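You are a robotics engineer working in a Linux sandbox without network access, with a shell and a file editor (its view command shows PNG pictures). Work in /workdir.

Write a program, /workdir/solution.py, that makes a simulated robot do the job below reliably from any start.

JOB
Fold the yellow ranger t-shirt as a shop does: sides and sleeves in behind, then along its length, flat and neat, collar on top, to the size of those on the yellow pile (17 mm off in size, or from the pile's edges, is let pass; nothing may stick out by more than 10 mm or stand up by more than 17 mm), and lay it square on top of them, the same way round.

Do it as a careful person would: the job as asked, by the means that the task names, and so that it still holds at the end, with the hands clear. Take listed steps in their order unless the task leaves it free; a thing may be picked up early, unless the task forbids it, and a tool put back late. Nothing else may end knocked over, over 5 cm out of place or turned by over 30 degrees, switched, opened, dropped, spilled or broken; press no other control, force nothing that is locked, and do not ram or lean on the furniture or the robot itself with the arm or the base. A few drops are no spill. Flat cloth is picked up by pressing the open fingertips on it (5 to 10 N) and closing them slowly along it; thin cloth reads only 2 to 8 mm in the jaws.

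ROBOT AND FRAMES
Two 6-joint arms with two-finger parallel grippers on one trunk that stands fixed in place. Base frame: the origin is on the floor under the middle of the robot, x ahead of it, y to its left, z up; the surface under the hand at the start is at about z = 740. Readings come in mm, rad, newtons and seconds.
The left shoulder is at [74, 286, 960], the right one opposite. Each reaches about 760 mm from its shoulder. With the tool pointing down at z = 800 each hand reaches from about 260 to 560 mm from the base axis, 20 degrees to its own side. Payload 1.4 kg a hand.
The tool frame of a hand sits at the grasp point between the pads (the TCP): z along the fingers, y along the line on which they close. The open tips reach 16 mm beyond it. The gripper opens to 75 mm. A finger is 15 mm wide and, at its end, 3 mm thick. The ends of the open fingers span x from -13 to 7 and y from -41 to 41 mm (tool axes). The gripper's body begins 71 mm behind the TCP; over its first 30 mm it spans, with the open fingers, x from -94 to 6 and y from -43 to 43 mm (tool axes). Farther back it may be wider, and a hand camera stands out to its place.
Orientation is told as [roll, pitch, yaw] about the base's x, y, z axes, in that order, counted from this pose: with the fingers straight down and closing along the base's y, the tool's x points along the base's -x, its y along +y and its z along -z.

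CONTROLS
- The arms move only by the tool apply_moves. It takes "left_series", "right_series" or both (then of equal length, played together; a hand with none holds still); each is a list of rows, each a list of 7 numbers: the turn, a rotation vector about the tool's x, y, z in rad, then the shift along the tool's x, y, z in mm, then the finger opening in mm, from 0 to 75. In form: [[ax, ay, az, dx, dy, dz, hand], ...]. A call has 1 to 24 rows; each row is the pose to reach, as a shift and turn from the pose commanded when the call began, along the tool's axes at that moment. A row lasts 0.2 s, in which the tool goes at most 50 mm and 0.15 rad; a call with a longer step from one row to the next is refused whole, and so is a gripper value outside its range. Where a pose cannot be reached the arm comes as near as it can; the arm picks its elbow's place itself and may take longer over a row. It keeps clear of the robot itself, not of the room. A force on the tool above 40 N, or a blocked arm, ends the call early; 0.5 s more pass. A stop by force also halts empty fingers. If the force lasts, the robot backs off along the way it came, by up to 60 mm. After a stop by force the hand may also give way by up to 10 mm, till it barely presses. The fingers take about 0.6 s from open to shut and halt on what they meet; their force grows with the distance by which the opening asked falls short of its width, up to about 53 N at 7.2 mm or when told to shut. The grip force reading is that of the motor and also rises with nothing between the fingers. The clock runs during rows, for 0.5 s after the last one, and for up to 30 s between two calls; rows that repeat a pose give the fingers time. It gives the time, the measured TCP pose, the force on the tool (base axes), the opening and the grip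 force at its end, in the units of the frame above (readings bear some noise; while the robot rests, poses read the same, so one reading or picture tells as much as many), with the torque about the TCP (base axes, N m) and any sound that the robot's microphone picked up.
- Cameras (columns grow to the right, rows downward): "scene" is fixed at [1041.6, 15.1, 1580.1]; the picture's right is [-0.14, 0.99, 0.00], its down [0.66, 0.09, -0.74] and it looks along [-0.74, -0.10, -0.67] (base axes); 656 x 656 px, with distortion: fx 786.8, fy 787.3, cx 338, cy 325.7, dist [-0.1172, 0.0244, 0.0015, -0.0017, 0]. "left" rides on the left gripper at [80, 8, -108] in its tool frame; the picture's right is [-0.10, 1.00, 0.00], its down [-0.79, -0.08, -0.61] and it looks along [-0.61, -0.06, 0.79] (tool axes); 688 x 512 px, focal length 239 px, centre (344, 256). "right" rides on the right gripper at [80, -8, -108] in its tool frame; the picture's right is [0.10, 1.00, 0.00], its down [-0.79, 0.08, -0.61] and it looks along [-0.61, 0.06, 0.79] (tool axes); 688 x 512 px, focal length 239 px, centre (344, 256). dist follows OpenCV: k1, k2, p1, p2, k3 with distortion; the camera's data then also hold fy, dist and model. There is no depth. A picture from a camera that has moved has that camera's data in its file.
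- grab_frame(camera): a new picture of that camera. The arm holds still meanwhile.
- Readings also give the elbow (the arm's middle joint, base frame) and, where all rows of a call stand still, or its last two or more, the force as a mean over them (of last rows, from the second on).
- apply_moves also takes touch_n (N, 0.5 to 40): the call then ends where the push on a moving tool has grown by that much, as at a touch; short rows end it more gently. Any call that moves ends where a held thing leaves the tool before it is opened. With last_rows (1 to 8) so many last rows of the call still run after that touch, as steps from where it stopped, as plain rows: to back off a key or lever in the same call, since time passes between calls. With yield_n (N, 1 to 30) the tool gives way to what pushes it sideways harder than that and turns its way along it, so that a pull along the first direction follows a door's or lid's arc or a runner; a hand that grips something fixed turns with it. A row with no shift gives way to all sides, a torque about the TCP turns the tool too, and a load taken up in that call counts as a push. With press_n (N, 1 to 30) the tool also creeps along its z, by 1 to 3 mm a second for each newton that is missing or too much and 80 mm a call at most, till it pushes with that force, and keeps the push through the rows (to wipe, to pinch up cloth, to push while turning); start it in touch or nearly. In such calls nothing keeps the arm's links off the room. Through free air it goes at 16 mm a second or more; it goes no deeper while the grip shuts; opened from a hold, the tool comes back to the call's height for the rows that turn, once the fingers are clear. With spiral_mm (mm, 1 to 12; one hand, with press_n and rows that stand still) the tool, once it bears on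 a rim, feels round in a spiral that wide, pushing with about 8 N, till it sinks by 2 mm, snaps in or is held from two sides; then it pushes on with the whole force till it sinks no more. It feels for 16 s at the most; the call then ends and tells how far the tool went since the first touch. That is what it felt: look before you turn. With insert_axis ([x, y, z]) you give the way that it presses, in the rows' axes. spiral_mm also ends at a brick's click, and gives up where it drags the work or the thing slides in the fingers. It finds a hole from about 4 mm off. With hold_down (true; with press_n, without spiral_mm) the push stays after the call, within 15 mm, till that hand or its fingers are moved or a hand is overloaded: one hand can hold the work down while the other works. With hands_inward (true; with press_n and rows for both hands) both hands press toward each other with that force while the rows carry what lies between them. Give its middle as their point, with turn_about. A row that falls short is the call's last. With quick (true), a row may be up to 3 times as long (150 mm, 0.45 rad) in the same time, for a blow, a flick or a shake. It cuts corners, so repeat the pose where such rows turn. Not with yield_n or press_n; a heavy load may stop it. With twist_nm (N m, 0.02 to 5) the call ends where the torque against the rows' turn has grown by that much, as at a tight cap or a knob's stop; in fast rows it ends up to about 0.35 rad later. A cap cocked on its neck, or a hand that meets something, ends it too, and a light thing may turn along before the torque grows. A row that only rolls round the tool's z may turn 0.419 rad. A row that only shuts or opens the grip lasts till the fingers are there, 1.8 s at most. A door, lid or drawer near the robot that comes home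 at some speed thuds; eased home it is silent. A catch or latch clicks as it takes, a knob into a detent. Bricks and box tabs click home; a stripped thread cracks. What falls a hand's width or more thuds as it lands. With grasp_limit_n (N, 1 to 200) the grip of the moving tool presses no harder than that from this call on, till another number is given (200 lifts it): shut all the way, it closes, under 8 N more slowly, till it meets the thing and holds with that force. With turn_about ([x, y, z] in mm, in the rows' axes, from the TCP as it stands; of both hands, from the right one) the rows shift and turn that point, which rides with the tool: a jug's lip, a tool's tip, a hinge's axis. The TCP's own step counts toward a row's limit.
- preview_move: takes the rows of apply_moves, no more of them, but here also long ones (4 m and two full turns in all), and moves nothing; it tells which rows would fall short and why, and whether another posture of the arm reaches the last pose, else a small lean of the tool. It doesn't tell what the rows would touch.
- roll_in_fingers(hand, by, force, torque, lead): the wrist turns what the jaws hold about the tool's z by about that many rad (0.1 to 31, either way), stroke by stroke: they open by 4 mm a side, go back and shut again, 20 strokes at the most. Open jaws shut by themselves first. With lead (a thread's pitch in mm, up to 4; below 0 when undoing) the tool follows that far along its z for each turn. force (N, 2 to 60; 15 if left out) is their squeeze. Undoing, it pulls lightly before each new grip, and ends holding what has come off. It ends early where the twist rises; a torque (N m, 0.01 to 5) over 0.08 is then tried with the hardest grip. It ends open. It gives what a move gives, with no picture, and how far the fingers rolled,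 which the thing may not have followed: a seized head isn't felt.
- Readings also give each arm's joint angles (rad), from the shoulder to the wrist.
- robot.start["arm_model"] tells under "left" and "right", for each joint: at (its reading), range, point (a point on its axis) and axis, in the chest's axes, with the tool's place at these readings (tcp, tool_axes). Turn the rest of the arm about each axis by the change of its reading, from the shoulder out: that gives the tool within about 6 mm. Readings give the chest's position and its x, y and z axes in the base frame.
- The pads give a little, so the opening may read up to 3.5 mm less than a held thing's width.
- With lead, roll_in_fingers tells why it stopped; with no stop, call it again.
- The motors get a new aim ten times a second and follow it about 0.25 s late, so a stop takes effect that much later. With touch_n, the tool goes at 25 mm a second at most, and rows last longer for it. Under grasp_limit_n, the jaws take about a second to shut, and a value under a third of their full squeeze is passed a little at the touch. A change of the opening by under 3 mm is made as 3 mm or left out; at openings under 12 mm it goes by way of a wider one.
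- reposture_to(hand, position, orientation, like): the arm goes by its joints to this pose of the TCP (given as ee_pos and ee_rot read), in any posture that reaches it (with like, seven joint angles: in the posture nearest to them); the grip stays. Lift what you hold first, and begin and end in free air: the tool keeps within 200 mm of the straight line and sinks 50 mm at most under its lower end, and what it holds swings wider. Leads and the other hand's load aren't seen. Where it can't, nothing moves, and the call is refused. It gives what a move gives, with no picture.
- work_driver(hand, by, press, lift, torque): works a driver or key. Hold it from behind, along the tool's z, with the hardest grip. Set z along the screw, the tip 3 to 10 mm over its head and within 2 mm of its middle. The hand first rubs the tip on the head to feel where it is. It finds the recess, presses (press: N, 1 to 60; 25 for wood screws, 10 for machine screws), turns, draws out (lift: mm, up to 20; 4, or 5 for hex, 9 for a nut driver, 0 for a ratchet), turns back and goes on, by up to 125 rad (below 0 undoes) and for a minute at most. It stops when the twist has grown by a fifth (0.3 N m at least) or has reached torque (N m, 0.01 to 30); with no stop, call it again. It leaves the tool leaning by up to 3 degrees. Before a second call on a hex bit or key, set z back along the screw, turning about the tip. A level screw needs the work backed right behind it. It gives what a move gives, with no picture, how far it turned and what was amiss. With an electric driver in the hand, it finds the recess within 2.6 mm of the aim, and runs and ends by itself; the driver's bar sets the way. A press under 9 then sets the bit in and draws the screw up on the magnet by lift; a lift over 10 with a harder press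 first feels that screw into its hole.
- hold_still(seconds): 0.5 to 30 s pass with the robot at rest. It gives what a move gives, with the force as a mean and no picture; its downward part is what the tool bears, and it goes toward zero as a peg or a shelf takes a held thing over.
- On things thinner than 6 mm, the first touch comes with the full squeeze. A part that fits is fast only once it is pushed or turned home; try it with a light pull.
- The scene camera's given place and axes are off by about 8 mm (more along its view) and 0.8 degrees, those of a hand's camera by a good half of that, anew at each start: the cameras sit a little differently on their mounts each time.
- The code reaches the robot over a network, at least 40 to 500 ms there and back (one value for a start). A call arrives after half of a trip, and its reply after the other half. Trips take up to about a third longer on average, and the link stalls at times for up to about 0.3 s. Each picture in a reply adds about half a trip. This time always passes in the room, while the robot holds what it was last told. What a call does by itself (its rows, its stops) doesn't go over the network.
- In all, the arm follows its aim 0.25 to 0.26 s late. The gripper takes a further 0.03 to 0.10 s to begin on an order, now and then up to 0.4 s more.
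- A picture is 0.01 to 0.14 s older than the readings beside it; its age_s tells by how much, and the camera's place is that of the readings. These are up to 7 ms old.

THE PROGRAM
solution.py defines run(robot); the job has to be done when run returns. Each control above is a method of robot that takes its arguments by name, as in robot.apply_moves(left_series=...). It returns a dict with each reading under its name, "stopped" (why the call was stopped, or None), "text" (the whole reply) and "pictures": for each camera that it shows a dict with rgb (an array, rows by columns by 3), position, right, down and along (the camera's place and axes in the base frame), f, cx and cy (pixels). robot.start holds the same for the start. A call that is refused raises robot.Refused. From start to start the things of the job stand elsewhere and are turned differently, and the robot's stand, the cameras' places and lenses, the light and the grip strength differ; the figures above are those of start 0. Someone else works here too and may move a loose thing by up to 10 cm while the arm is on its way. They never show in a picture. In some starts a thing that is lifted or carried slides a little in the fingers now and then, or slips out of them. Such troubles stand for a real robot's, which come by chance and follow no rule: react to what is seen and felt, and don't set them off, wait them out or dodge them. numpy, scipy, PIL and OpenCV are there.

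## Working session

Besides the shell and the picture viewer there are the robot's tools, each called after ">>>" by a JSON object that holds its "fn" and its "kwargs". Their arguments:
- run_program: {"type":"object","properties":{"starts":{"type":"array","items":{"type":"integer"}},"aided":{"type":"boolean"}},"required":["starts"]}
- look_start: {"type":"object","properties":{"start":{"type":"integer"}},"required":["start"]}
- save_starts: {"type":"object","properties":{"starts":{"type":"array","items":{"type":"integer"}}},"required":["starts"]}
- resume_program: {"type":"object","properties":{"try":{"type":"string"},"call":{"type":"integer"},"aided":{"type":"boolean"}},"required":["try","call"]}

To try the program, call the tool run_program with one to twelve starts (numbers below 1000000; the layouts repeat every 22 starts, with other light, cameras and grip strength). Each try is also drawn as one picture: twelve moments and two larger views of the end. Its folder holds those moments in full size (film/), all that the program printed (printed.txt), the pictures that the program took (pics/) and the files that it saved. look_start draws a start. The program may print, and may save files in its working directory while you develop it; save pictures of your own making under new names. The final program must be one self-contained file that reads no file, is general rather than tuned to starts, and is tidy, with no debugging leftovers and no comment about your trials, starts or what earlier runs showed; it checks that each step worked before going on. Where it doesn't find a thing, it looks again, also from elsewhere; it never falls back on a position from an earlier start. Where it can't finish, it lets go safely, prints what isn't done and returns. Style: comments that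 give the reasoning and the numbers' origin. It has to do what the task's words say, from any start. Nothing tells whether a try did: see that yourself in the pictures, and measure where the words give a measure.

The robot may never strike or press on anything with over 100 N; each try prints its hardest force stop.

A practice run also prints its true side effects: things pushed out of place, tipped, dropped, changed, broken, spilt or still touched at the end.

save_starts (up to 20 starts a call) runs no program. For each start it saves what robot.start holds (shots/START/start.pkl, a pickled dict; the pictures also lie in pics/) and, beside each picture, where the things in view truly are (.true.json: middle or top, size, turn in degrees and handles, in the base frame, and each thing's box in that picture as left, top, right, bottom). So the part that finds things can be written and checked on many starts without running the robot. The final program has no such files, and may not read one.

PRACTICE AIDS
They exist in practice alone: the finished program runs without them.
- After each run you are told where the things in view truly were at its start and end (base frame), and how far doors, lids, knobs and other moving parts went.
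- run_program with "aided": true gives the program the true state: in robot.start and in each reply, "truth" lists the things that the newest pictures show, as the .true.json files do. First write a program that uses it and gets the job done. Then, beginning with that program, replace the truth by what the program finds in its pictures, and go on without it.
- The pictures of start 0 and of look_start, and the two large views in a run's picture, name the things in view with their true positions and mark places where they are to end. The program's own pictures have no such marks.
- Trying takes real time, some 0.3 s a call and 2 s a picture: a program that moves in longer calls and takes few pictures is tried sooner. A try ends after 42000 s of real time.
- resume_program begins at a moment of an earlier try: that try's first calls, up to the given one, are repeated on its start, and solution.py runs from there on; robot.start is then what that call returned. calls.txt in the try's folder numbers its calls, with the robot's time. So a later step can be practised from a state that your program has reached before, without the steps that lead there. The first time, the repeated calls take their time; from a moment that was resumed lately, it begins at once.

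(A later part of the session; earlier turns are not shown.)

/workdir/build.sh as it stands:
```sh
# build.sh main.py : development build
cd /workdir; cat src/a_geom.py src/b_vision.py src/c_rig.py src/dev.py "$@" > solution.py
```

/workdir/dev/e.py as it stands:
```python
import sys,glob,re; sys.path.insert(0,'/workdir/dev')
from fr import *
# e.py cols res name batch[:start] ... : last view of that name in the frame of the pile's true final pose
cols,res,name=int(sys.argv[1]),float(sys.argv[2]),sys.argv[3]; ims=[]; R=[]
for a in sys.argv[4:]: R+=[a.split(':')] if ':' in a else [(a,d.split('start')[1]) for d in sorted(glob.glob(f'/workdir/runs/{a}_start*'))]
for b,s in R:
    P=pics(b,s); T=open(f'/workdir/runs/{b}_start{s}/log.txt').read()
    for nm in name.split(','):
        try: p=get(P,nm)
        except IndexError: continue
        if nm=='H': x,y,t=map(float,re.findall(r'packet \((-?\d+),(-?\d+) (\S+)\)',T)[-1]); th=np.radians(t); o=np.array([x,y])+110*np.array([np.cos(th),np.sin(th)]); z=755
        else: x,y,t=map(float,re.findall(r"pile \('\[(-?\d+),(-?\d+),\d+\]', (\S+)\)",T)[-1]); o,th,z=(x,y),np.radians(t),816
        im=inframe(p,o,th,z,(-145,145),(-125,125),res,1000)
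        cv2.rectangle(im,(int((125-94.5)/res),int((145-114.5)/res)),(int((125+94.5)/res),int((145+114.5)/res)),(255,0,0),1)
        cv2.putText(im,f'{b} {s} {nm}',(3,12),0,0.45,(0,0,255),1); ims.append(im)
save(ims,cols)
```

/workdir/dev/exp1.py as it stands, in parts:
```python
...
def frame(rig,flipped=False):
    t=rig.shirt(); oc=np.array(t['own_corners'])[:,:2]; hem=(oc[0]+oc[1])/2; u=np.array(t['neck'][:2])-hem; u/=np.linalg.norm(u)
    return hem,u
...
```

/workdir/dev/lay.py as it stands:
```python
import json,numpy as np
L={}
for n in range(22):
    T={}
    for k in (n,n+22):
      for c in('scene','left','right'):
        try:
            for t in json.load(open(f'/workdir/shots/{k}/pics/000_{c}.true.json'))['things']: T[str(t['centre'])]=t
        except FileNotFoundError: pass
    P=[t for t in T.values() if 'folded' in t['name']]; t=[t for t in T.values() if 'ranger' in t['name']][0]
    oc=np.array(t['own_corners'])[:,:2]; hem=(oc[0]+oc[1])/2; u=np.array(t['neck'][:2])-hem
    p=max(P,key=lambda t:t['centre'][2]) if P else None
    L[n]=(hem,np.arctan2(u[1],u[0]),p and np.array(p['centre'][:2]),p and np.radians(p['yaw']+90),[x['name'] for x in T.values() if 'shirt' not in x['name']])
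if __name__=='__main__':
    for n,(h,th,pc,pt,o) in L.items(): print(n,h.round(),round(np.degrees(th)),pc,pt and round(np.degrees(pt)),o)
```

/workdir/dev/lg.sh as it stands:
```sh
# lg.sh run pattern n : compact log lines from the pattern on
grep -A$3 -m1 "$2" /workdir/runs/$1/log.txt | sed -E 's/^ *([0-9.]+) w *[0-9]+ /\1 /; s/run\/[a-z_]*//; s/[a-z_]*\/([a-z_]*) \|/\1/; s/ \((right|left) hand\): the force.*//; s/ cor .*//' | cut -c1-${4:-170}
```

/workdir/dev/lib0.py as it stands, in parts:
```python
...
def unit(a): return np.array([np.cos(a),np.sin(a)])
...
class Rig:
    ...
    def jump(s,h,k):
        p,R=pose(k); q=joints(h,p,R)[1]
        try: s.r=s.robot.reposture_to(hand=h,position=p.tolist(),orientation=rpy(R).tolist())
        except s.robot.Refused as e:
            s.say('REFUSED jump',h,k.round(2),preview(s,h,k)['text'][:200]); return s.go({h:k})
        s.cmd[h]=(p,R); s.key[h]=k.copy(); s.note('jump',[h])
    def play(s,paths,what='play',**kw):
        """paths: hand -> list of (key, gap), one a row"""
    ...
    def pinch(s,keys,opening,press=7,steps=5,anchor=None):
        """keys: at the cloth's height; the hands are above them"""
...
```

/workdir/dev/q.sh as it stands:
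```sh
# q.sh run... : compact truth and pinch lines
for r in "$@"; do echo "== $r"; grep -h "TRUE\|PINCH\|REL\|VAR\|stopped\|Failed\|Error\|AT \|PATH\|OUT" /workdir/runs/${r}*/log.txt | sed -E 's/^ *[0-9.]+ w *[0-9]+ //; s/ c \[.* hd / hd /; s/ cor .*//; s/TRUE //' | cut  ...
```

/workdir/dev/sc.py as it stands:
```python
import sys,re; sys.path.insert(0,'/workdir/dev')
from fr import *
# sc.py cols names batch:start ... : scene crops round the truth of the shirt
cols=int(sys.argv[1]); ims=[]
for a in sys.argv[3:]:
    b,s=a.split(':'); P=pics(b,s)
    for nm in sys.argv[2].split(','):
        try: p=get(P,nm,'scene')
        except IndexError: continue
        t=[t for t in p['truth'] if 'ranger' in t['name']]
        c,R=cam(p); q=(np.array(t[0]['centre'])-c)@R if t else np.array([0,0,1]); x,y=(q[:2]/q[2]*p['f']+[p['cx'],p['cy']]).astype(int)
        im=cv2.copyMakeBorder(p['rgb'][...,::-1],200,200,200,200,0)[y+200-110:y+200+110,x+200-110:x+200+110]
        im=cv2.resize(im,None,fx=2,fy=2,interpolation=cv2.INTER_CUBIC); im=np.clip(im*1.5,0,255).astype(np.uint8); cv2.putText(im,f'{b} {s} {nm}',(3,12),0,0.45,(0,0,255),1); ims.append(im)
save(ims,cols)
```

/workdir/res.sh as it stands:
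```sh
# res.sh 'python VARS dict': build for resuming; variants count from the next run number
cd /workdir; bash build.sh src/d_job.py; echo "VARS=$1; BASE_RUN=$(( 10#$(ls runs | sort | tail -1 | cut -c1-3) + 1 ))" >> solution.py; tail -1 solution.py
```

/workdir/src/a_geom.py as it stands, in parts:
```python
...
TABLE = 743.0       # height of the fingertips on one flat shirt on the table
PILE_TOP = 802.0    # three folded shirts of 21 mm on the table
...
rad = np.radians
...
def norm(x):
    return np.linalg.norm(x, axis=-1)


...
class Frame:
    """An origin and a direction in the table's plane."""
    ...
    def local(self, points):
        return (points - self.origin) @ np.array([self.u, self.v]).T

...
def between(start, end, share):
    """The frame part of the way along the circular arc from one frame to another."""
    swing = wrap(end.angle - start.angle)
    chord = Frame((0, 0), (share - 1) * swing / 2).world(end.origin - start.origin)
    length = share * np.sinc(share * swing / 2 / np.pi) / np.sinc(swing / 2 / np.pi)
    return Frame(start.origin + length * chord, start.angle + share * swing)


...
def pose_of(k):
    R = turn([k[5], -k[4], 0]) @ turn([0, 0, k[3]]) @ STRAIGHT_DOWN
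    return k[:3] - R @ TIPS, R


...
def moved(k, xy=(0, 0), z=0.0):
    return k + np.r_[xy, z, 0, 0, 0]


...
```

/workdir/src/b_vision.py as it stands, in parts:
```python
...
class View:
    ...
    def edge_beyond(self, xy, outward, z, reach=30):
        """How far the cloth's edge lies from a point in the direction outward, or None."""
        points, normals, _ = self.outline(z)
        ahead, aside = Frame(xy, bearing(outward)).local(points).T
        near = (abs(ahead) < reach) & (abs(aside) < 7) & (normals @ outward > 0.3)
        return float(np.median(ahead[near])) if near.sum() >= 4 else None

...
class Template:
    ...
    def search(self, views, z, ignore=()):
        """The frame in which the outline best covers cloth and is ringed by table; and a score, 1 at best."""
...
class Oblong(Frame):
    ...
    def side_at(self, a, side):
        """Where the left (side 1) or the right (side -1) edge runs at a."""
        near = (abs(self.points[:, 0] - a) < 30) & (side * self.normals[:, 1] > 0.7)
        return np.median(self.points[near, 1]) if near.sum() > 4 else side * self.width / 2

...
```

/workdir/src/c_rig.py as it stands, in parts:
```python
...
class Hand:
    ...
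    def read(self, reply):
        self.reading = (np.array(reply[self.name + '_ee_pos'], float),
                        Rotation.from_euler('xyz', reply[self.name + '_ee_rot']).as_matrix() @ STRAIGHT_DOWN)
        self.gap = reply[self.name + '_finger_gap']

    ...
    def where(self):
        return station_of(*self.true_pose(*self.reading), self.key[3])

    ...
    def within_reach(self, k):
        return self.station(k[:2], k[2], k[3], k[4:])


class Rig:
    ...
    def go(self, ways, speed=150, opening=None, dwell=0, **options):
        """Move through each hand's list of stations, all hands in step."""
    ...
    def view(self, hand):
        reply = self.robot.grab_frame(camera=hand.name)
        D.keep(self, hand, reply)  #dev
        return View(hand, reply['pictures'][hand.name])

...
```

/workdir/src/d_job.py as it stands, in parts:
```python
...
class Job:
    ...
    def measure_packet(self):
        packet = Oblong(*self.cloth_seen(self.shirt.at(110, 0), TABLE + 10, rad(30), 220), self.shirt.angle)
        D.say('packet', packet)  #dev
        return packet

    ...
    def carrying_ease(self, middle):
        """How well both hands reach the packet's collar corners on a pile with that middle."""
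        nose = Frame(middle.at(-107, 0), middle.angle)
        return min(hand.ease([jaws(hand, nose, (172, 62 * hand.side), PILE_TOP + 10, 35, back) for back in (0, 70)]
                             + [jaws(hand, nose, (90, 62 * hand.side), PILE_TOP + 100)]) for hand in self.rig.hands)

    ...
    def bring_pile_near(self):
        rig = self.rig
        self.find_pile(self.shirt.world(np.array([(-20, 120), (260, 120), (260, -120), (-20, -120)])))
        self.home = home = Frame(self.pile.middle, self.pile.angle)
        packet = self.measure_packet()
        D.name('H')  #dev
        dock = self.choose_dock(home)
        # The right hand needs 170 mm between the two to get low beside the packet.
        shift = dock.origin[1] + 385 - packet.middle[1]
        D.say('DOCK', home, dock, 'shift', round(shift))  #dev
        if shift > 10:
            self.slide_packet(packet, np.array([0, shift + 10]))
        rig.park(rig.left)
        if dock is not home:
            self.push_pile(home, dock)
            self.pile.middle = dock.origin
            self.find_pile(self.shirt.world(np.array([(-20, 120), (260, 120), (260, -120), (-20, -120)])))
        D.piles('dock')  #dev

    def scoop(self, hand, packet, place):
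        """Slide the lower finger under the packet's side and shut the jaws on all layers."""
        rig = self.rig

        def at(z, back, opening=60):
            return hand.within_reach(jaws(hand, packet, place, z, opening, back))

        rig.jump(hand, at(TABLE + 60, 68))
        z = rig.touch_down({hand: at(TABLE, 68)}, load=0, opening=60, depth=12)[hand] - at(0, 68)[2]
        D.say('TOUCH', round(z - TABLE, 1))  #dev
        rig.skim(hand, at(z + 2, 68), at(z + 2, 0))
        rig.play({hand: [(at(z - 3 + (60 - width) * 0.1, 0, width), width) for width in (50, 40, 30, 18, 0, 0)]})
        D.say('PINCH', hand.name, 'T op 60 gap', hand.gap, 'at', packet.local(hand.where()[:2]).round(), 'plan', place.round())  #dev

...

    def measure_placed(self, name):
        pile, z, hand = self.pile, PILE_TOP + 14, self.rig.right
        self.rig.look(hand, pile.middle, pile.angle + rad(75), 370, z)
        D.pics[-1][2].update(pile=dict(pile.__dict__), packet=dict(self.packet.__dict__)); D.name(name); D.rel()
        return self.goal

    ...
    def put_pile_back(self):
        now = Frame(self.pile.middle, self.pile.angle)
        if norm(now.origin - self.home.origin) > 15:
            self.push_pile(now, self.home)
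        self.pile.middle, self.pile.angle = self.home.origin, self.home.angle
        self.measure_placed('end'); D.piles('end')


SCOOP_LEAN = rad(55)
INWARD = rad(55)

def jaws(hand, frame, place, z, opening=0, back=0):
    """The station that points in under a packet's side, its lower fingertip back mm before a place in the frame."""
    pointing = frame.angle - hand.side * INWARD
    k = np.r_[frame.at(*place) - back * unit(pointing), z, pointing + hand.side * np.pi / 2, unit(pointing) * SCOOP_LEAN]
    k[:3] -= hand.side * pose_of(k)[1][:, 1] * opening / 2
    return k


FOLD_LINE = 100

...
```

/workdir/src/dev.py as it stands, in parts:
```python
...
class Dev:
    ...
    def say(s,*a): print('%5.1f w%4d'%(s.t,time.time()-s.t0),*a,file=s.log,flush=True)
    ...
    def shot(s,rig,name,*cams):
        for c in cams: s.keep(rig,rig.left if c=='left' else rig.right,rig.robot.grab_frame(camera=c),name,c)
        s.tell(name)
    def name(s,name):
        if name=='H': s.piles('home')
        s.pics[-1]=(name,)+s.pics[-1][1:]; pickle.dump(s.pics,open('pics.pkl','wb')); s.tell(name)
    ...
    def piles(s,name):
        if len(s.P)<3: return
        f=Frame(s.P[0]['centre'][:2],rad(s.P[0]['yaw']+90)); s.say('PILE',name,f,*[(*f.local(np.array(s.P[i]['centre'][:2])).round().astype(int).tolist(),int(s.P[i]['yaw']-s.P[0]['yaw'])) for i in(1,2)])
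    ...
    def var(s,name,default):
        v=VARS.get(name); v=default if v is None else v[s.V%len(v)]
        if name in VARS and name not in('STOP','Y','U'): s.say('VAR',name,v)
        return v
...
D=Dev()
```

```bash
cd /workdir && sed -n 287,315p dev/d_job_020.py; for r in 020_start3316 020_start3343 020_start3380; do bash dev/lg.sh $r "MODE" 9 150; done; bash dev/lg.sh 028_start4165 TOUCH 12 150; python - <<'E'
import pickle,json,glob
print(open(glob.glob('shots/*/pics/*right.true.json')[0]).read()[:1500])
E
```

```text
            depth = grip[0] / np.cos(inward) - 4 * np.sin(2 * inward)
            for roll in rad([0, 15]):
                for last in rad([45, 35, 25]):
                    ease = min(hand.slack(jaws(p0 - (depth + 24) * unit(packet.angle + inward), z, packet.angle, 60, plain=True)) for z in (TABLE, TABLE + 60))
                    ease = min(ease, hand.slack(jaws(p1, PILE_TOP + 12, pile.angle, 0, last, True)), hand.slack(jaws(p1 - (depth + 28) * unit(pile.angle + inward), PILE_TOP + 15, pile.angle, 38, last, True)))
                    ease = min(ease, hand.clearance(jaws(p0 - (depth + 24) * unit(packet.angle + inward), TABLE - 10, packet.angle, 60, plain=True)))
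                    options.append((min(ease, 0) * 10 - abs(inward - rad(0 if mode == 'nose' else 40)) * .3 - roll * .3 + last * .5, inward, roll, last, depth, ease))
        _, inward, roll, last, depth, ease = max(options)
        D.say('OPT', np.degrees([inward, roll, last]).round(), round(ease, 2))
        start = packet.world(grip - (depth + 24) * unit(inward))
        rig.jump(hand, jaws(start, TABLE + 60, packet.angle, 60))
        z = rig.touch_down({hand: jaws(start, TABLE, packet.angle, 60)}, load=1.5, opening=60, depth=14)[hand] - jaws(start, 0, packet.angle, 60, plain=True)[2]
        for _ in range(4):
            if rig.go({hand: [jaws(p0, z, packet.angle, 60)]}, speed=60, touch_n=12):
                break
            z += 2
            rig.go({hand: [moved(hand.key, z=4)]})
        else:
            raise Failed('scoop')
        D.shot(rig, 'under', 'right')
        rig.play({hand: [(jaws(p0, z + (60 - width) * 0.1, packet.angle, width), width) for width in (50, 40, 30, 18, 0, 0)]})
        D.say('PINCH right T op 60 gap', hand.gap)
        tail = np.array([packet.length / 2, 0]) - grip
        off, f, pth = bearing(tail), packet.angle, pile.angle
        span = 2 * norm(tail) + depth - (0 if mode == 'nose' else 10)
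        K = lambda xy, z, heading, l=lean: jaws(xy, z, heading, 0, l)
        if mode != 'trail':
            w, d = unit(f + off), unit(pth + off)
            top = PILE_TOP + span + 15
141.6 MODE kite 45 0
141.6 OPT [40.  0. 45.] 0.1
143.6 jump r 365,-171,824 e 2,0,-3 F 3,2,-5 g 74.9  
144.6 touch_down r 366,-171,780 e 3,0,3 F -1,0,4 g 60.2  
145.8 touch_down r 360,-170,760 e -3,1,7 F -3,-3,11 g 59.8  
146.6 touch_down r 360,-170,761 e -2,1,2 F -3,-1,-1 g 59.8  
147.9  | r 364,-169,761 e -15,-14,2 F 1,-1,3 g 60.2 stopped in row 2
148.7  | r 363,-170,761 e -1,-1,-4 F -1,0,-4 g 60.2  
150.0  | r 364,-168,761 e -16,-15,-3 F 0,0,-4 g 60.2 stopped in row 2
150.8  | r 364,-168,764 e 0,0,-1 F 1,0,-5 g 60.2  
160.4 MODE trail 45 60
160.4 OPT [40.  0. 45.] 0.19
163.0 jump r 389,-45,823 e 0,3,-5 F 1,3,-1 g 74.6  
164.2 touch_down r 387,-46,777 e -2,1,-1 F -1,0,5 g 59.5  
165.5 touch_down r 388,-46,762 e -2,2,8 F -4,0,8 g 59.5  
166.4 touch_down r 388,-46,763 e -1,2,2 F -3,-2,-3 g 59.5  
167.9  | r 392,-43,764 e -18,-6,4 F 0,0,-1 g 59.5 stopped in row 2
168.8  | r 390,-42,764 e -2,0,-5 F 2,1,-8 g 59.5  
170.5  | r 394,-40,763 e -17,-8,-3 F 0,0,0 g 59.5 stopped in row 2
171.4  | r 394,-40,763 e 0,0,-4 F 2,1,-4 g 59.5  
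144.0 MODE kite 60 0
144.0 OPT [40.  0. 45.] 0.22
146.1 jump r 377,-50,823 e 0,0,-4 F 1,2,0 g 75.1  
147.1 touch_down r 377,-50,778 e 0,0,1 F 0,0,4 g 59.8  
148.3 touch_down r 376,-49,763 e -2,1,10 F -6,-6,12 g 59.8  
149.0 touch_down r 375,-50,764 e -2,0,2 F -1,0,-2 g 59.8  
150.1  | r 376,-49,764 e -18,-13,2 F 0,-1,0 g 59.8 stopped in row 2
150.9  | r 376,-50,764 e 0,-1,-4 F 0,0,-3 g 59.8  
152.1  | r 376,-49,765 e -16,-14,-2 F 1,0,-4 g 59.8 stopped in row 2
152.9  | r 378,-50,768 e 2,-1,-1 F 1,0,-4 g 59.8  
138.6 TOUCH -7.2
139.4 skim r 331,-127,768 e 1,-1,-1 F 0,0,-6 g 59.9  
140.6 skim r 342,-116,766 e 2,0,4 F -1,-2,2 g 59.9  
141.8 skim r 353,-107,762 e 1,-1,3 F 0,-2,4 g 59.9  
143.1 skim r 354,-106,761 e -9,-9,2 F -1,0,0 g 59.9 stopped in row 2
143.9 skim r 354,-105,766 e 0,1,-3 F 0,0,-7 g 59.9  
145.0 skim r 359,-98,764 e -4,-1,-5 F -1,-2,-4 g 59.9  
146.2 skim r 373,-87,766 e -2,0,-2 F -2,-2,3 g 59.9  
147.4 skim r 385,-77,767 e 0,1,1 F -2,-2,2 g 59.9  
149.2 scoop r 379,-85,745 e 7,5,7 F 0,2,3 g 7.6  
149.2 PINCH right T op 60 gap 7.6
149.2 TIP [379. -85. 745.] plan [372. -89.]
149.2 WAY 20 turn [ 50.   0. -62.] lean 45
{"time_s": 0.0, "things": [{"name": "yellow ranger t-shirt", "centre": [441.0, 60.0, 742.0], "corners": [[520.0, -204.0, 741.0], [587.0, 295.0, 743.0], [234.0, 256.0, 742.0], [189.0, -74.0, 742.0]], "top_z": 749.0, "own_corners": [[234.0, 256.0, 742.0], [189.0, -74.0, 742.0], [520.0, -204.0, 741.0], [587.0, 295.0, 743.0]], "lies_open": 1.0, "neck": [642.0, 33.0, 742.0], "box": [277, 73, 604, 335]}, {"name": "folded yellow t-shirt", "centre": [442.0, -307.0, 793.0], "size": [189.0, 229.0, 21.0], "yaw": -72.0, "tilt": 1, "foot_top_z": [781.0, 805.0], "box": [96, 188, 239, 307]}, {"name": "folded yellow t-shirt", "centre": [453.0, -305.0, 772.0], "size":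 [189.0, 229.0, 21.0], "yaw": -71.0, "tilt": 0, "foot_top_z": [759.0, 784.0], "box": [180, 186, 245, 252]}, {"name": "folded yellow t-shirt", "centre": [446.0, -300.0, 751.0], "size": [189.0, 229.0, 21.0], "yaw": -74.0, "tilt": 0, "foot_top_z": [738.0, 763.0], "box": [122, 177, 253, 248]}]}
```

```bash
cd /workdir && cp src/d_job.py src/d_job_035.py && python - <<'E'
s=open('src/d_job.py').read()
i=s.index("    def scoop(self"); j=s.index("    def measure_placed")
new='''    def grip_side(self, hand, packet, a):
        """Pinch all layers of one side of the packet; gives the place that is held."""
        rig, out = self.rig, hand.side * packet.v
        edge = packet.at(a, packet.side_at(a, hand.side))
        depth, dip, opening = D.var('G', (28, 14, 42))

        def station(xy, z):
            # One fingertip lands on the packet, the other on the table, a centimetre lower.
            return hand.station(xy, z, packet.angle, -out * rad(dip), level=True)

        rig.jump(hand, station(edge, TABLE + 70))
        offset = rig.view(hand).edge_beyond(edge, out, TABLE + 3)
        held = edge + ((offset or 0) - depth) * out
        rig.pinch({hand: station(held + opening / 2 * out, TABLE + 4)}, opening, -out)
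        D.say('AT', offset, packet.local(held).round(), packet.local(hand.where()[:2]).round())  #dev
        return packet.local(held + 4 * out)

    def lay_on_pile(self):
        """Hang the packet from its sides near the collar, and lay it down on the pile from the fold on."""
        rig, pile = self.rig, self.pile
        self.packet = packet = self.measure_packet()
        D.name('P')  #dev
        short, touch, rest, taut = D.var('T', (42, 10, 10, 2))
        a, held = packet.length - short, {}
        for hand in rig.right, rig.left:
            held[hand] = self.grip_side(hand, packet, a) + [0, taut * hand.side]
            D.shot(rig, 'sc' + hand.name[0], 'scene')  #dev
        self.goal = goal = Frame(pile.at((pile.length - packet.length) / 2, 0), pile.angle)

        def both(steps, lean=1):
            return {hand: [hand.within_reach(jaws(hand, between(packet, goal, share), place - [behind, 0], z, lean=lean))
                           for share, behind, z in steps] for hand, place in held.items()}

        top = PILE_TOP + a + 25
        rig.go(both([(0, 0, TABLE + 30)], 0.5), speed=100)
        rig.go(both([(0, 30, TABLE + 110)]), speed=130); D.shot(rig, 'lift', 'scene')  #dev
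        rig.go(both([(0, 80, top), (0.33, 100, top), (0.67, 130, top), (1, a - touch, top)]), speed=130, dwell=3)
        D.shot(rig, 'hang', 'scene'); D.say('held', rig.left.gap, rig.right.gap)  #dev
        rig.go(both([(1, (a - touch) * s, PILE_TOP + rest + 8 + (a - 15) * s) for s in (1, 0.75, 0.5, 0.25, 0.1)]), speed=100)
        miss = {hand: np.clip((hand.key - hand.where())[:3], -8, 8) for hand in rig.hands}
        rig.go({hand: [moved(k, 0.7 * miss[hand][:2], 0.5 * miss[hand][2])] for hand, (k,) in both([(1, 0, PILE_TOP + rest)]).items()}, speed=60)
        D.shot(rig, 'down', 'scene'); D.say('AT', *[(goal.local(h.where()[:2]) - held[h]).round() for h in rig.hands], *[round(h.where()[2] - PILE_TOP) for h in rig.hands])  #dev
        # The upper finger opens while the lower one stays, then that one is drawn out from under the edge.
        fix = {hand: hand.key - jaws(hand, goal, place, PILE_TOP + rest) for hand, place in held.items()}
        rig.play({hand: [(fix[hand] + jaws(hand, goal, place, PILE_TOP + rest, width - 8), width) for width in (22, 38, 38)]
                  for hand, place in held.items()})
        rig.go({hand: [hand.within_reach(fix[hand] + jaws(hand, goal, place + [0, back * hand.side], PILE_TOP + rest + z, 30))
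                       for back, z in ((20, 0), (45, 3), (55, 10), (60, 60))] for hand, place in held.items()}, speed=120)

'''
s=s[:i]+new+s[j:]
i=s.index("def jaws(hand"); j=s.index("FOLD_LINE = 100")
s=s[:i]+'''def jaws(hand, frame, place, z, opening=0, lean=1):
    """The station that points in at a packet's side, with its lower fingertip at a place in the frame."""
    k = np.r_[frame.at(*place), z, frame.angle, unit(frame.angle - hand.side * INWARD) * SCOOP_LEAN * lean]
    k[:3] -= hand.side * pose_of(k)[1][:, 1] * opening / 2
    return k


'''+s[j:]
s=s.replace("[jaws(hand, nose, (172, 62 * hand.side), PILE_TOP + 10, 35, back) for back in (0, 70)]","[jaws(hand, nose, (172, b * hand.side), PILE_TOP + 10, 35) for b in (68, 120)]")
s=s.replace("""        # The right hand needs 170 mm between the two to get low beside the packet.
        shift = dock.origin[1] + 385 - packet.middle[1]""","""        # The right hand needs 80 mm between the two to get low beside the packet.
        shift = dock.origin[1] + 275 - packet.middle[1]""")
s=s.replace("""        self.measure_placed('end'); D.piles('end')""","""        D.piles('end')""")
open('src/d_job.py','w').write(s)
E
cat dev/fake.py | head -30; bash res.sh "{}"
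```

```text
import sys,pickle,json,os,inspect,numpy as np,cv2,time
sys.path.insert(0,'/workdir/dev')
from lay import L
from scipy.spatial.transform import Rotation
# dry run: an ideal arm, cloth drawn where the program expects it
class Fake:
    class Refused(Exception): pass
    def __init__(s,M,n):
        s.M=M; s.start=pickle.load(open(f'/workdir/shots/{n}/start.pkl','rb')); s.lay=L[n]; s.r=dict(s.start); s.R0=M['STRAIGHT_DOWN']
        s.P={h:(np.array(s.r[h+'_ee_pos']),Rotation.from_euler('xyz',s.r[h+'_ee_rot']).as_matrix()@s.R0) for h in('left','right')}; s.mount={}
        for h,(p,R) in s.P.items(): c,A=M['camera_pose'](s.start['pictures'][h]); s.mount[h]=(R.T@(c-p),R.T@A)
    def out(s):
        for h,(p,R) in s.P.items(): s.r[h+'_ee_pos']=(p+[0,0,max(0,743-(p+R@s.M['TIPS'])[2])]).tolist(); s.r[h+'_ee_rot']=Rotation.from_matrix(R@s.R0).as_euler('xyz').tolist()
        return dict(s.r)
    def reposture_to(s,hand,position,orientation,like): s.P[hand]=(np.array(position),Rotation.from_euler('xyz',orientation).as_matrix()@s.R0); s.r['t']+=1.5; s.r[hand+'_joint angles']=like; return s.out()
    def apply_moves(s,**kw):
        for h in('left','right'):
            rows=kw.get(h+'_series')
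            if rows:
                a=np.array([[0]*7]+rows); assert len(rows)<=24; T=s.M['turn']
                assert np.linalg.norm(np.diff(a[:,3:6],axis=0),axis=1).max()<=50,'step'
                w=max(np.linalg.norm(s.M['turn_vector'](T(x[:3]).T@T(y[:3]))) for x,y in zip(a,a[1:])); assert w<=0.15,('turn',w)
                p,R=s.P[h]; s.P[h]=(p+R@a[-1,3:6],R@T(a[-1,:3])); n=len(rows); s.r[h+'_finger_gap']=max(4,rows[-1][6])
                if 'insert_axis' in kw and n==3: s.P[h]=(s.P[h][0]+30*R@kw['insert_axis'],s.P[h][1])
        s.r['t']+=n*.2+.8; return s.out()
    def hold_still(s,seconds): return s.out()
    def grab_frame(s,camera):
        M=s.M; F=M['Frame']
        if camera=='scene': return {'pictures':{'scene':s.start['pictures']['scene']}}
        st=inspect.stack(); names=[f.function for f in st]; job=[f.frame.f_locals['self'] for f in st if type(f.frame.f_locals.get('self')).__name__=='Job'][0]
VARS={}; BASE_RUN=36
```

>>> {"fn": "resume_program", "kwargs": {"try": "028_start4282", "call": 91, "aided": true}}

```text
start 4282: the program ran to its end; ended at 206 s after 45 calls; force stops 0; side effects: none; picture: runs/036_start4282/film.png
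truly, at the start (base frame, mm): yellow ranger t-shirt middle [537.0, 94.0, 742.0], its own corners (two of the hem, then the upper outer ends) [[278.0, 213.0, 742.0], [342.0, -114.0, 742.0], [698.0, -132.0, 743.0], [601.0, 364.0, 743.0]], the middle of its top edge [736.0, 133.0, 742.0], 100% lying open; folded yellow t-shirt middle [400.0, -286.0, 792.0], turned -84.0 degrees; folded yellow t-shirt middle [412.0, -282.0, 771.0], turned -83.0 degrees; folded yellow t-shirt middle [406.0, -279.0, 750.0], turned -86.0 degrees
truly, at the end (base frame, mm): yellow ranger t-shirt middle [374.0, -284.0, 814.0], its own corners (two of the hem, then the upper outer ends) [[458.0, -226.0, 805.0], [453.0, -308.0, 813.0], [403.0, -266.0, 817.0], [393.0, -325.0, 825.0]], the middle of its top edge [487.0, -256.0, 804.0], 30% lying open; folded yellow t-shirt middle [400.0, -286.0, 792.0], turned -84.0 degrees; folded yellow t-shirt middle [412.0, -281.0, 771.0], turned -83.0 degrees; folded yellow t-shirt middle [406.0, -279.0, 750.0], turned -86.0 degrees
```

```bash
cd /workdir; bash dev/q.sh 036; python dev/sc.py 4 scr,scl,lift,down 036:4282; cp dev/m.png dev/m1.png; python dev/e.py 4 0.8 H,one,pat 036; python -c "
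import cv2,numpy as np
a,b=cv2.imread('dev/m1.png'),cv2.imread('dev/m.png'); a=cv2.resize(a,(b.shape[1],a.shape[0]*b.shape[1]//a.shape[1])); cv2.imwrite('dev/m.png',np.vstack([a,b]))"
```

```text
== 036
H top 781.0 hd 4.1 sides [210,188,173,190]
P top 781.0 hd 4.1 sides [210,188,173,190]
PINCH right op 42 gap 4.9
AT -0.7808459986631648 [173. -64.] [177. -62.]
scr top 786.0 hd 7.1 sides [205,172,173,191]
PINCH left op 42 gap 4.5
AT 9.932389412781529 [173.  80.] [170.  79.]
scl top 786.0 hd 3.5 sides [205,147,193,191]
lift top 873.0 hd 2.0 sides [163,174,162,185]
hang top 1028.0 hd 9.0 sides [85,178,92,187]
down top 849.0 hd 7.2 sides [200,169,190,191]
AT [-3. -5.] [-4. -1.] 22 9
one top 834.0 hd 9.0 sides [212,177,203,189]
REL nose [-8. -0.] neck [201.  23.] turn 3.0 size 208 183 top 834.0
pat top 833.0 hd 8.6 sides [212,178,206,190]
REL nose [-11.  -0.] neck [201.  21.] turn 2.6 size 210 185 top 833.0
```

View /workdir/dev/m.png

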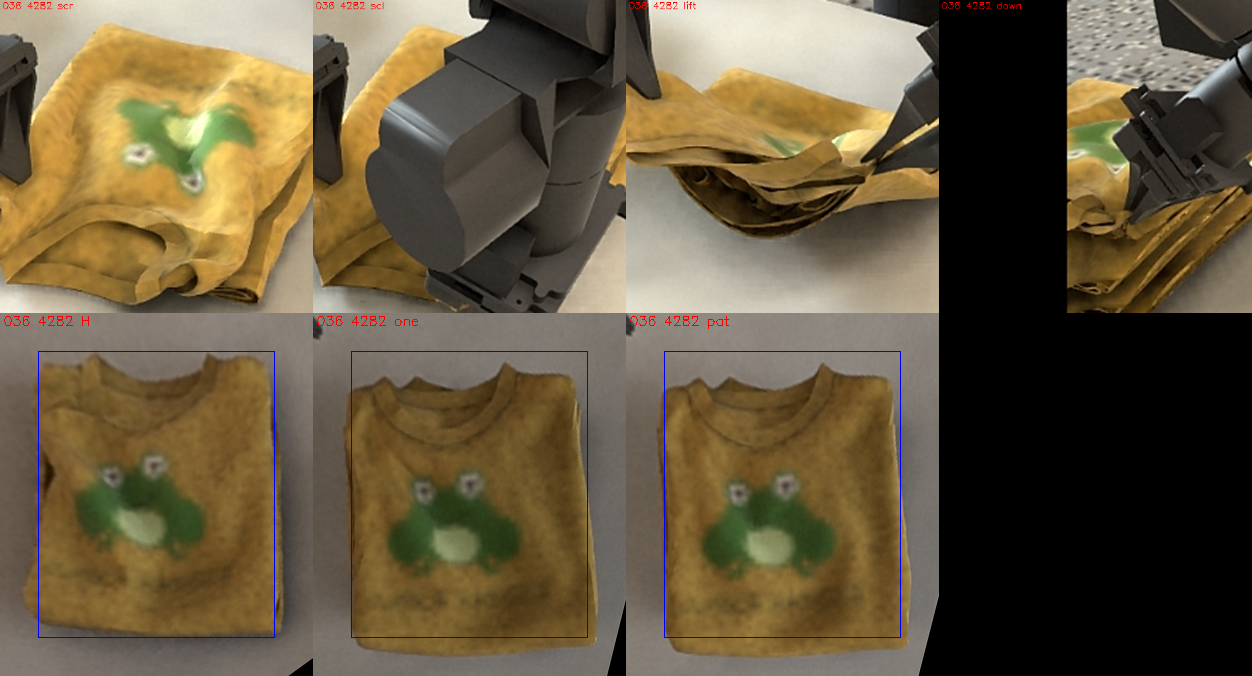

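```bash
cd /workdir; for d in runs/033_*; do s=${d##*start}; echo "== $s L$((s%22))"; grep -h "PUSH\|PILE\|DOCK" $d/log.txt | sed -E 's/^ *[0-9.]+ w *[0-9]+ //; s/\.([] ])/\1/g; s/  +/ /g' | cut -c1-110; done; diff src/push_test.py src/d_job_035.py | head -60; cat dev/plan.py
```

```text
== 4488 L0
PILE home (356,-583 -32.0) (6, -4, 3) (1, -5, 2)
PUSH (351,-591 -29.5) (357,-351 6.5) a 26 way [90 0] to 1.0 lean [0 0]
PILE dock (370,-349 6.0) (5, 1, 2) (-7, -2, 1)
PUSH (363,-357 8.1) (351,-591 -29.5) a -3 way [90 0] to 1.0 lean [0 0]
PILE end (354,-576 -32.0) (5, 0, 1) (-1, -2, 0)
== 4489 L1
PILE home (365,-487 28.0) (6, -4, 2) (-2, 1, 1)
PUSH (359,-491 29.2) (366,-351 5.2) a -55 way [90 0] to 1.0 lean [0 0]
PILE dock (368,-354 6.0) (7, 1, 2) (-5, -2, 1)
PUSH (358,-361 7.6) (359,-491 29.2) a 3 way [-90 40] to 1.0 lean [ 5 -40]
PILE end (396,-458 27.0) (8, -1, 1) (-1, 3, 0)
PUSH (391,-460 27.6) (359,-491 29.2) a 55 way [-90 40] to 1.0 lean [ 19 -35]
PILE end (396,-459 27.0) (8, -1, 1) (-1, 3, 0)
PUSH (391,-461 27.8) (359,-491 29.2) a 55 way [-90 40] to 1.0 lean [ 19 -35]
PILE end (397,-460 27.0) (6, -1, 1) (-1, 3, 0)
== 4493 L5
PILE home (335,-499 13.0) (5, -7, 3) (-6, -8, 2)
PUSH (324,-513 14.3) (328,-353 2.3) a -33 way [90 0] to 1.0 lean [0 0]
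PILE dock (338,-352 4.0) (7, 2, 1) (-5, -1, 0)
PUSH (325,-359 4.4) (324,-513 14.3) a 1 way [90 0] to 0.75 lean [0 0]
PILE end (336,-454 10.0) (6, 0, 0) (-7, -5, 0)
PUSH (323,-469 9.7) (324,-513 14.3) a -2 way [-90 40] to 1.0 lean [ 7 -39]
PILE end (342,-485 12.0) (6, -1, 1) (-6, -5, 0)
== 4497 L9
PILE home (503,-491 -24.0) (7, -7, 3) (-1, -6, 2)
PUSH (491,-494 -21.7) (490,-234 2.3) a 19 way [90 0] to 1.0 lean [ 4 -3]
PILE dock (513,-243 3.0) (5, 1, 0) (-8, 0, 0)
PUSH (497,-243 4.0) (491,-494 -21.7) a -9 way [90 0] to 1.0 lean [0 0]
PILE end (500,-471 -22.0) (6, -3, -2) (-2, -5, -2)
== 4503 L15
PILE home (393,-612 18.0) (5, -7, 2) (-6, -4, 1)
PUSH (381,-626 19.2) (365,-346 7.2) a -30 way [90 0] to 1.0 lean [ 12 -17]
PILE dock (367,-344 8.0) (8, 0, 0) (-5, -3, -1)
PUSH (358,-355 8.2) (381,-626 19.2) a 2 way [-90 40] to 1.0 lean [ 6 -40]
PILE end (427,-581 18.0) (7, -2, 0) (-4, -3, 1)
PUSH (419,-591 19.4) (381,-626 19.2) a 55 way [-90 40] to 1.0 lean [ 13 -38]
PILE end (424,-597 21.0) (6, -3, 0) (-4, -3, 0)
PUSH (415,-606 21.9) (381,-626 19.2) a 55 way [-90 40] to 1.0 lean [ 15 -37]
PILE end (422,-602 22.0) (6, -4, 0) (-4, -2, 0)
== 4507 L19
PILE home (503,-487 -33.0) (5, -5, 2) (0, -5, 1)
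PUSH (493,-492 -31.3) (508,-232 4.7) a 24 way [90 0] to 1.0 lean [0 0]
PILE dock (524,-232 5.0) (5, 2, 1) (-7, -2, 0)
PUSH (510,-240 5.8) (493,-492 -31.3) a -6 way [90 0] to 1.0 lean [0 0]
PILE end (499,-463 -31.0) (6, -4, -1) (-1, -5, -2)
== 4508 L20
PILE home (498,-554 -15.0) (7, -7, 3) (-4, 1, 2)
PUSH (483,-557 -13.5) (445,-300 10.5) a 19 way [90 0] to 1.0 lean [10 -9]
PILE dock (482,-324 1.0) (0, 24, 6) (-14, 21, 5)
PUSH (458,-310 4.3) (483,-557 -13.5) a -17 way [90 0] to 1.0 lean [0 0]
PILE end (491,-539 -9.0) (6, -8, -5) (-4, -2, -6)
380a381
>             D.shot(rig, 'sc' + hand.name[0], 'scene', hand.name)  #dev
388c389,390
<         rig.go(both([(0, 0, TABLE + 25), (0, 30, TABLE + 110), (0, 80, top), (0.33, 100, top), (0.67, 130, top), (1, a - touch, top)]), speed=130, dwell=3)
---
>         rig.go(both([(0, 0, TABLE + 25), (0, 30, TABLE + 110)]), speed=130); D.shot(rig, 'lift', 'scene')  #dev
>         rig.go(both([(0, 80, top), (0.33, 100, top), (0.67, 130, top), (1, a - touch, top)]), speed=130, dwell=3)
444,456c446,456
<         job = Job(robot); rig = job.rig; hand = rig.left
<         job.find_shirt()
<         job.find_pile(job.shirt.world((SHIRT - [220, 0]) * 1.1 + [220, 0])); D.piles('home')
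<         home = Frame(job.pile.middle, job.pile.angle); dock = job.choose_dock(home)
<         shift = np.array([0, max(10, dock.origin[1] + 150 - job.shirt.world(SHIRT)[:, 1].min())])
<         rig.park(rig.right); xy = job.shirt.at(200, 100); rig.jump(hand, hand.station(xy, TABLE + 50, 0))
<         job.pinch_up({hand: hand.station(xy, TABLE, 0, level=True)}, 46); rig.go({hand: [hand.station(xy + 1.3 * shift, TABLE + 40, 0)]}); rig.play({hand: [(hand.key, 75)] * 3}); rig.park(hand)
<         def again(f, name):
<             job.pile.middle = f.origin; job.find_pile(np.array([(0, 500), (1, 500), (1, 501.)])); D.name(name); D.piles(name); D.say('PLAN', f, 'seen', Frame(job.pile.middle, job.pile.angle)); return Frame(job.pile.middle, job.pile.angle)
<         job.push_pile(home, dock); now = again(dock, 'dock')
<         for _ in range(3):
<             now = again(job.push_pile(now, home), 'end')
<             if norm(now.origin - home.origin) < 25: break
---
>         job, done = D.resume(robot)
>         if not job:
>             job = Job(robot)
>             job.find_shirt()
>             job.find_pile(job.shirt.world((SHIRT - [220, 0]) * 1.1 + [220, 0]))
>         for step in STEPS[done:]:
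>             D.save(job, step)
>             if step == D.var('STOP', 0):
>                 job.measure_packet(); D.name('H')
>                 break
>             getattr(job, step)()
import sys,os,pickle; sys.path.insert(0,'/workdir/dev'); from lay import L; import numpy as np,time
os.makedirs('/tmp/dry_start0',exist_ok=True); os.chdir('/tmp/dry_start0'); M={}; exec(open('/workdir/solution.py').read(),M); L[9]=(0,0,np.array([500.,-496]),-.384,0)
class R: start=pickle.load(open('/workdir/shots/0/start.pkl','rb'))
job=M['Job'](R); D=M['D']; D.V=0; D.say=lambda *a:print('   ',*a); rig=job.rig
def go(w,**k):
    for h,p in w.items():
        e=h.ease(p); h.key=p[-1]
        if e<-0.01: print('     ease',round(e,2))
rig.go=go; rig.jump=lambda h,k:go({h:[k]}); M['Hand'].where=lambda s:s.key
for n,(_,_,pc,pt,_) in L.items():
    home=M['Frame'](pc,pt); t=time.time(); dock=job.choose_dock(home); print(n,home,dock,round(time.time()-t,1))
    if dock is not home: job.push_pile(home,dock); m=job.push_pile(dock,home); np.linalg.norm(m.origin-home.origin)>5 and job.push_pile(m,home)
```

```bash
cd /workdir && for d in runs/028_*; do echo -n "${d##*start} "; grep -h "after S\|strip (" $d/log.txt | sed -E 's/.*first/first/; s/ tip.*//; s/.*strip \(.* (-?[0-9.]+)\) /h\1 /; s/, /,/g' | tr '\n' ' '; grep -h "TRUE H" $d/log.txt | python -c "
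import sys,re,numpy as np
for l in sys.stdin:
    c=np.array(eval(re.search(r'cor (\S+)',l).group(1))); c=np.roll(c,-int(np.argmin(c.sum(1))),0); print(np.linalg.norm(np.roll(c,-1,0)-c,axis=1).round(),end='')
"; echo; done; grep -h "PINCH\|edge " runs/028_start4158/log.txt | cut -c12-80 | tr '\n' ';'
```

```text
4158 first [82. 90.] h79.2 414 x 175 [(88,-94),(88,-87),(81,-90)] h185.5 428 x 175 [(90,-90),(86,-87),(87,-87)] 
4165 first [98. 94.] h79.8 425 x 186 [(92,-94),(94,-93),(86,-85)] h184.7 432 x 182 [(91,-95),(92,-91),(84,-82)] [212. 167. 216. 196.]
4182 first [99. 86.] h78.6 426 x 195 [(97,-99),(99,-98),(85,-94)] h185.0 429 x 188 [(96,-98),(95,-95),(91,-91)] [207. 171. 199. 190.]
4199 first [99. 84.] h-80.2 428 x 181 [(90,-92),(92,-91),(87,-88)] h-183.1 434 x 181 [(86,-90),(90,-91),(91,-91)] [211. 169. 195. 184.]
4211 first [97. 84.] h-79.7 428 x 190 [(96,-92),(95,-99),(95,-94)] h-183.2 432 x 187 [(93,-92),(93,-94),(94,-92)] [200. 179. 207. 188.]
4213 first [96. 90.] h79.3 424 x 192 [(93,-97),(97,-97),(88,-96)] h184.0 429 x 189 [(93,-97),(95,-94),(91,-94)] [199. 177. 204. 198.]
4228 first [99. 88.] h78.0 423 x 182 [(90,-93),(93,-91),(84,-91)] h185.4 430 x 179 [(89,-95),(91,-89),(86,-88)] [206. 149. 202. 182.]
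4244 first [87. 85.] h80.7 422 x 185 [(92,-94),(94,-92),(85,-90)] h180.8 432 x 186 [(93,-96),(93,-93),(88,-90)] [233. 138. 202. 190.]
4246 first [83. 92.] h79.1 415 x 182 [(96,-97),(89,-91),(89,-87)] h185.8 426 x 180 [(99,-95),(86,-90),(91,-86)] [176. 185. 208. 194.]
4261 first [79. 88.] h76.2 412 x 188 [(102,-101),(91,-94),(89,-86)] h185.7 415 x 182 [(106,-96),(90,-93),(90,-84)] [184. 179. 187. 193.]
4274 first [95. 82.] h-79.9 425 x 185 [(94,-92),(94,-94),(92,-91)] h-185.2 433 x 185 [(94,-88),(92,-94),(93,-91)] [200. 177. 197. 189.]
4282 first [93. 86.] h77.4 425 x 195 [(97,-97),(97,-98),(90,-91)] h183.1 428 x 191 [(97,-95),(96,-96),(92,-89)] [211. 189. 173. 190.]
 PINCH right op 46 gap 3.0; PINCH left op 46 gap 3.4; edge right 2.1374036578284534; PINCH right op 40 gap 3.0; edge left 12.157811102337387; PINCH left op 40 gap 2.9; edge left -21.07842431564541; edge right -2.469382601096135; PINCH left op 40 gap 4.6; PINCH right op 40 gap 0.0; edge right None; PINCH right op 40 gap 0.0; edge right None; PINCH right op 40 gap 0.0; edge right None; PINCH right op 40 gap 0.0;
```

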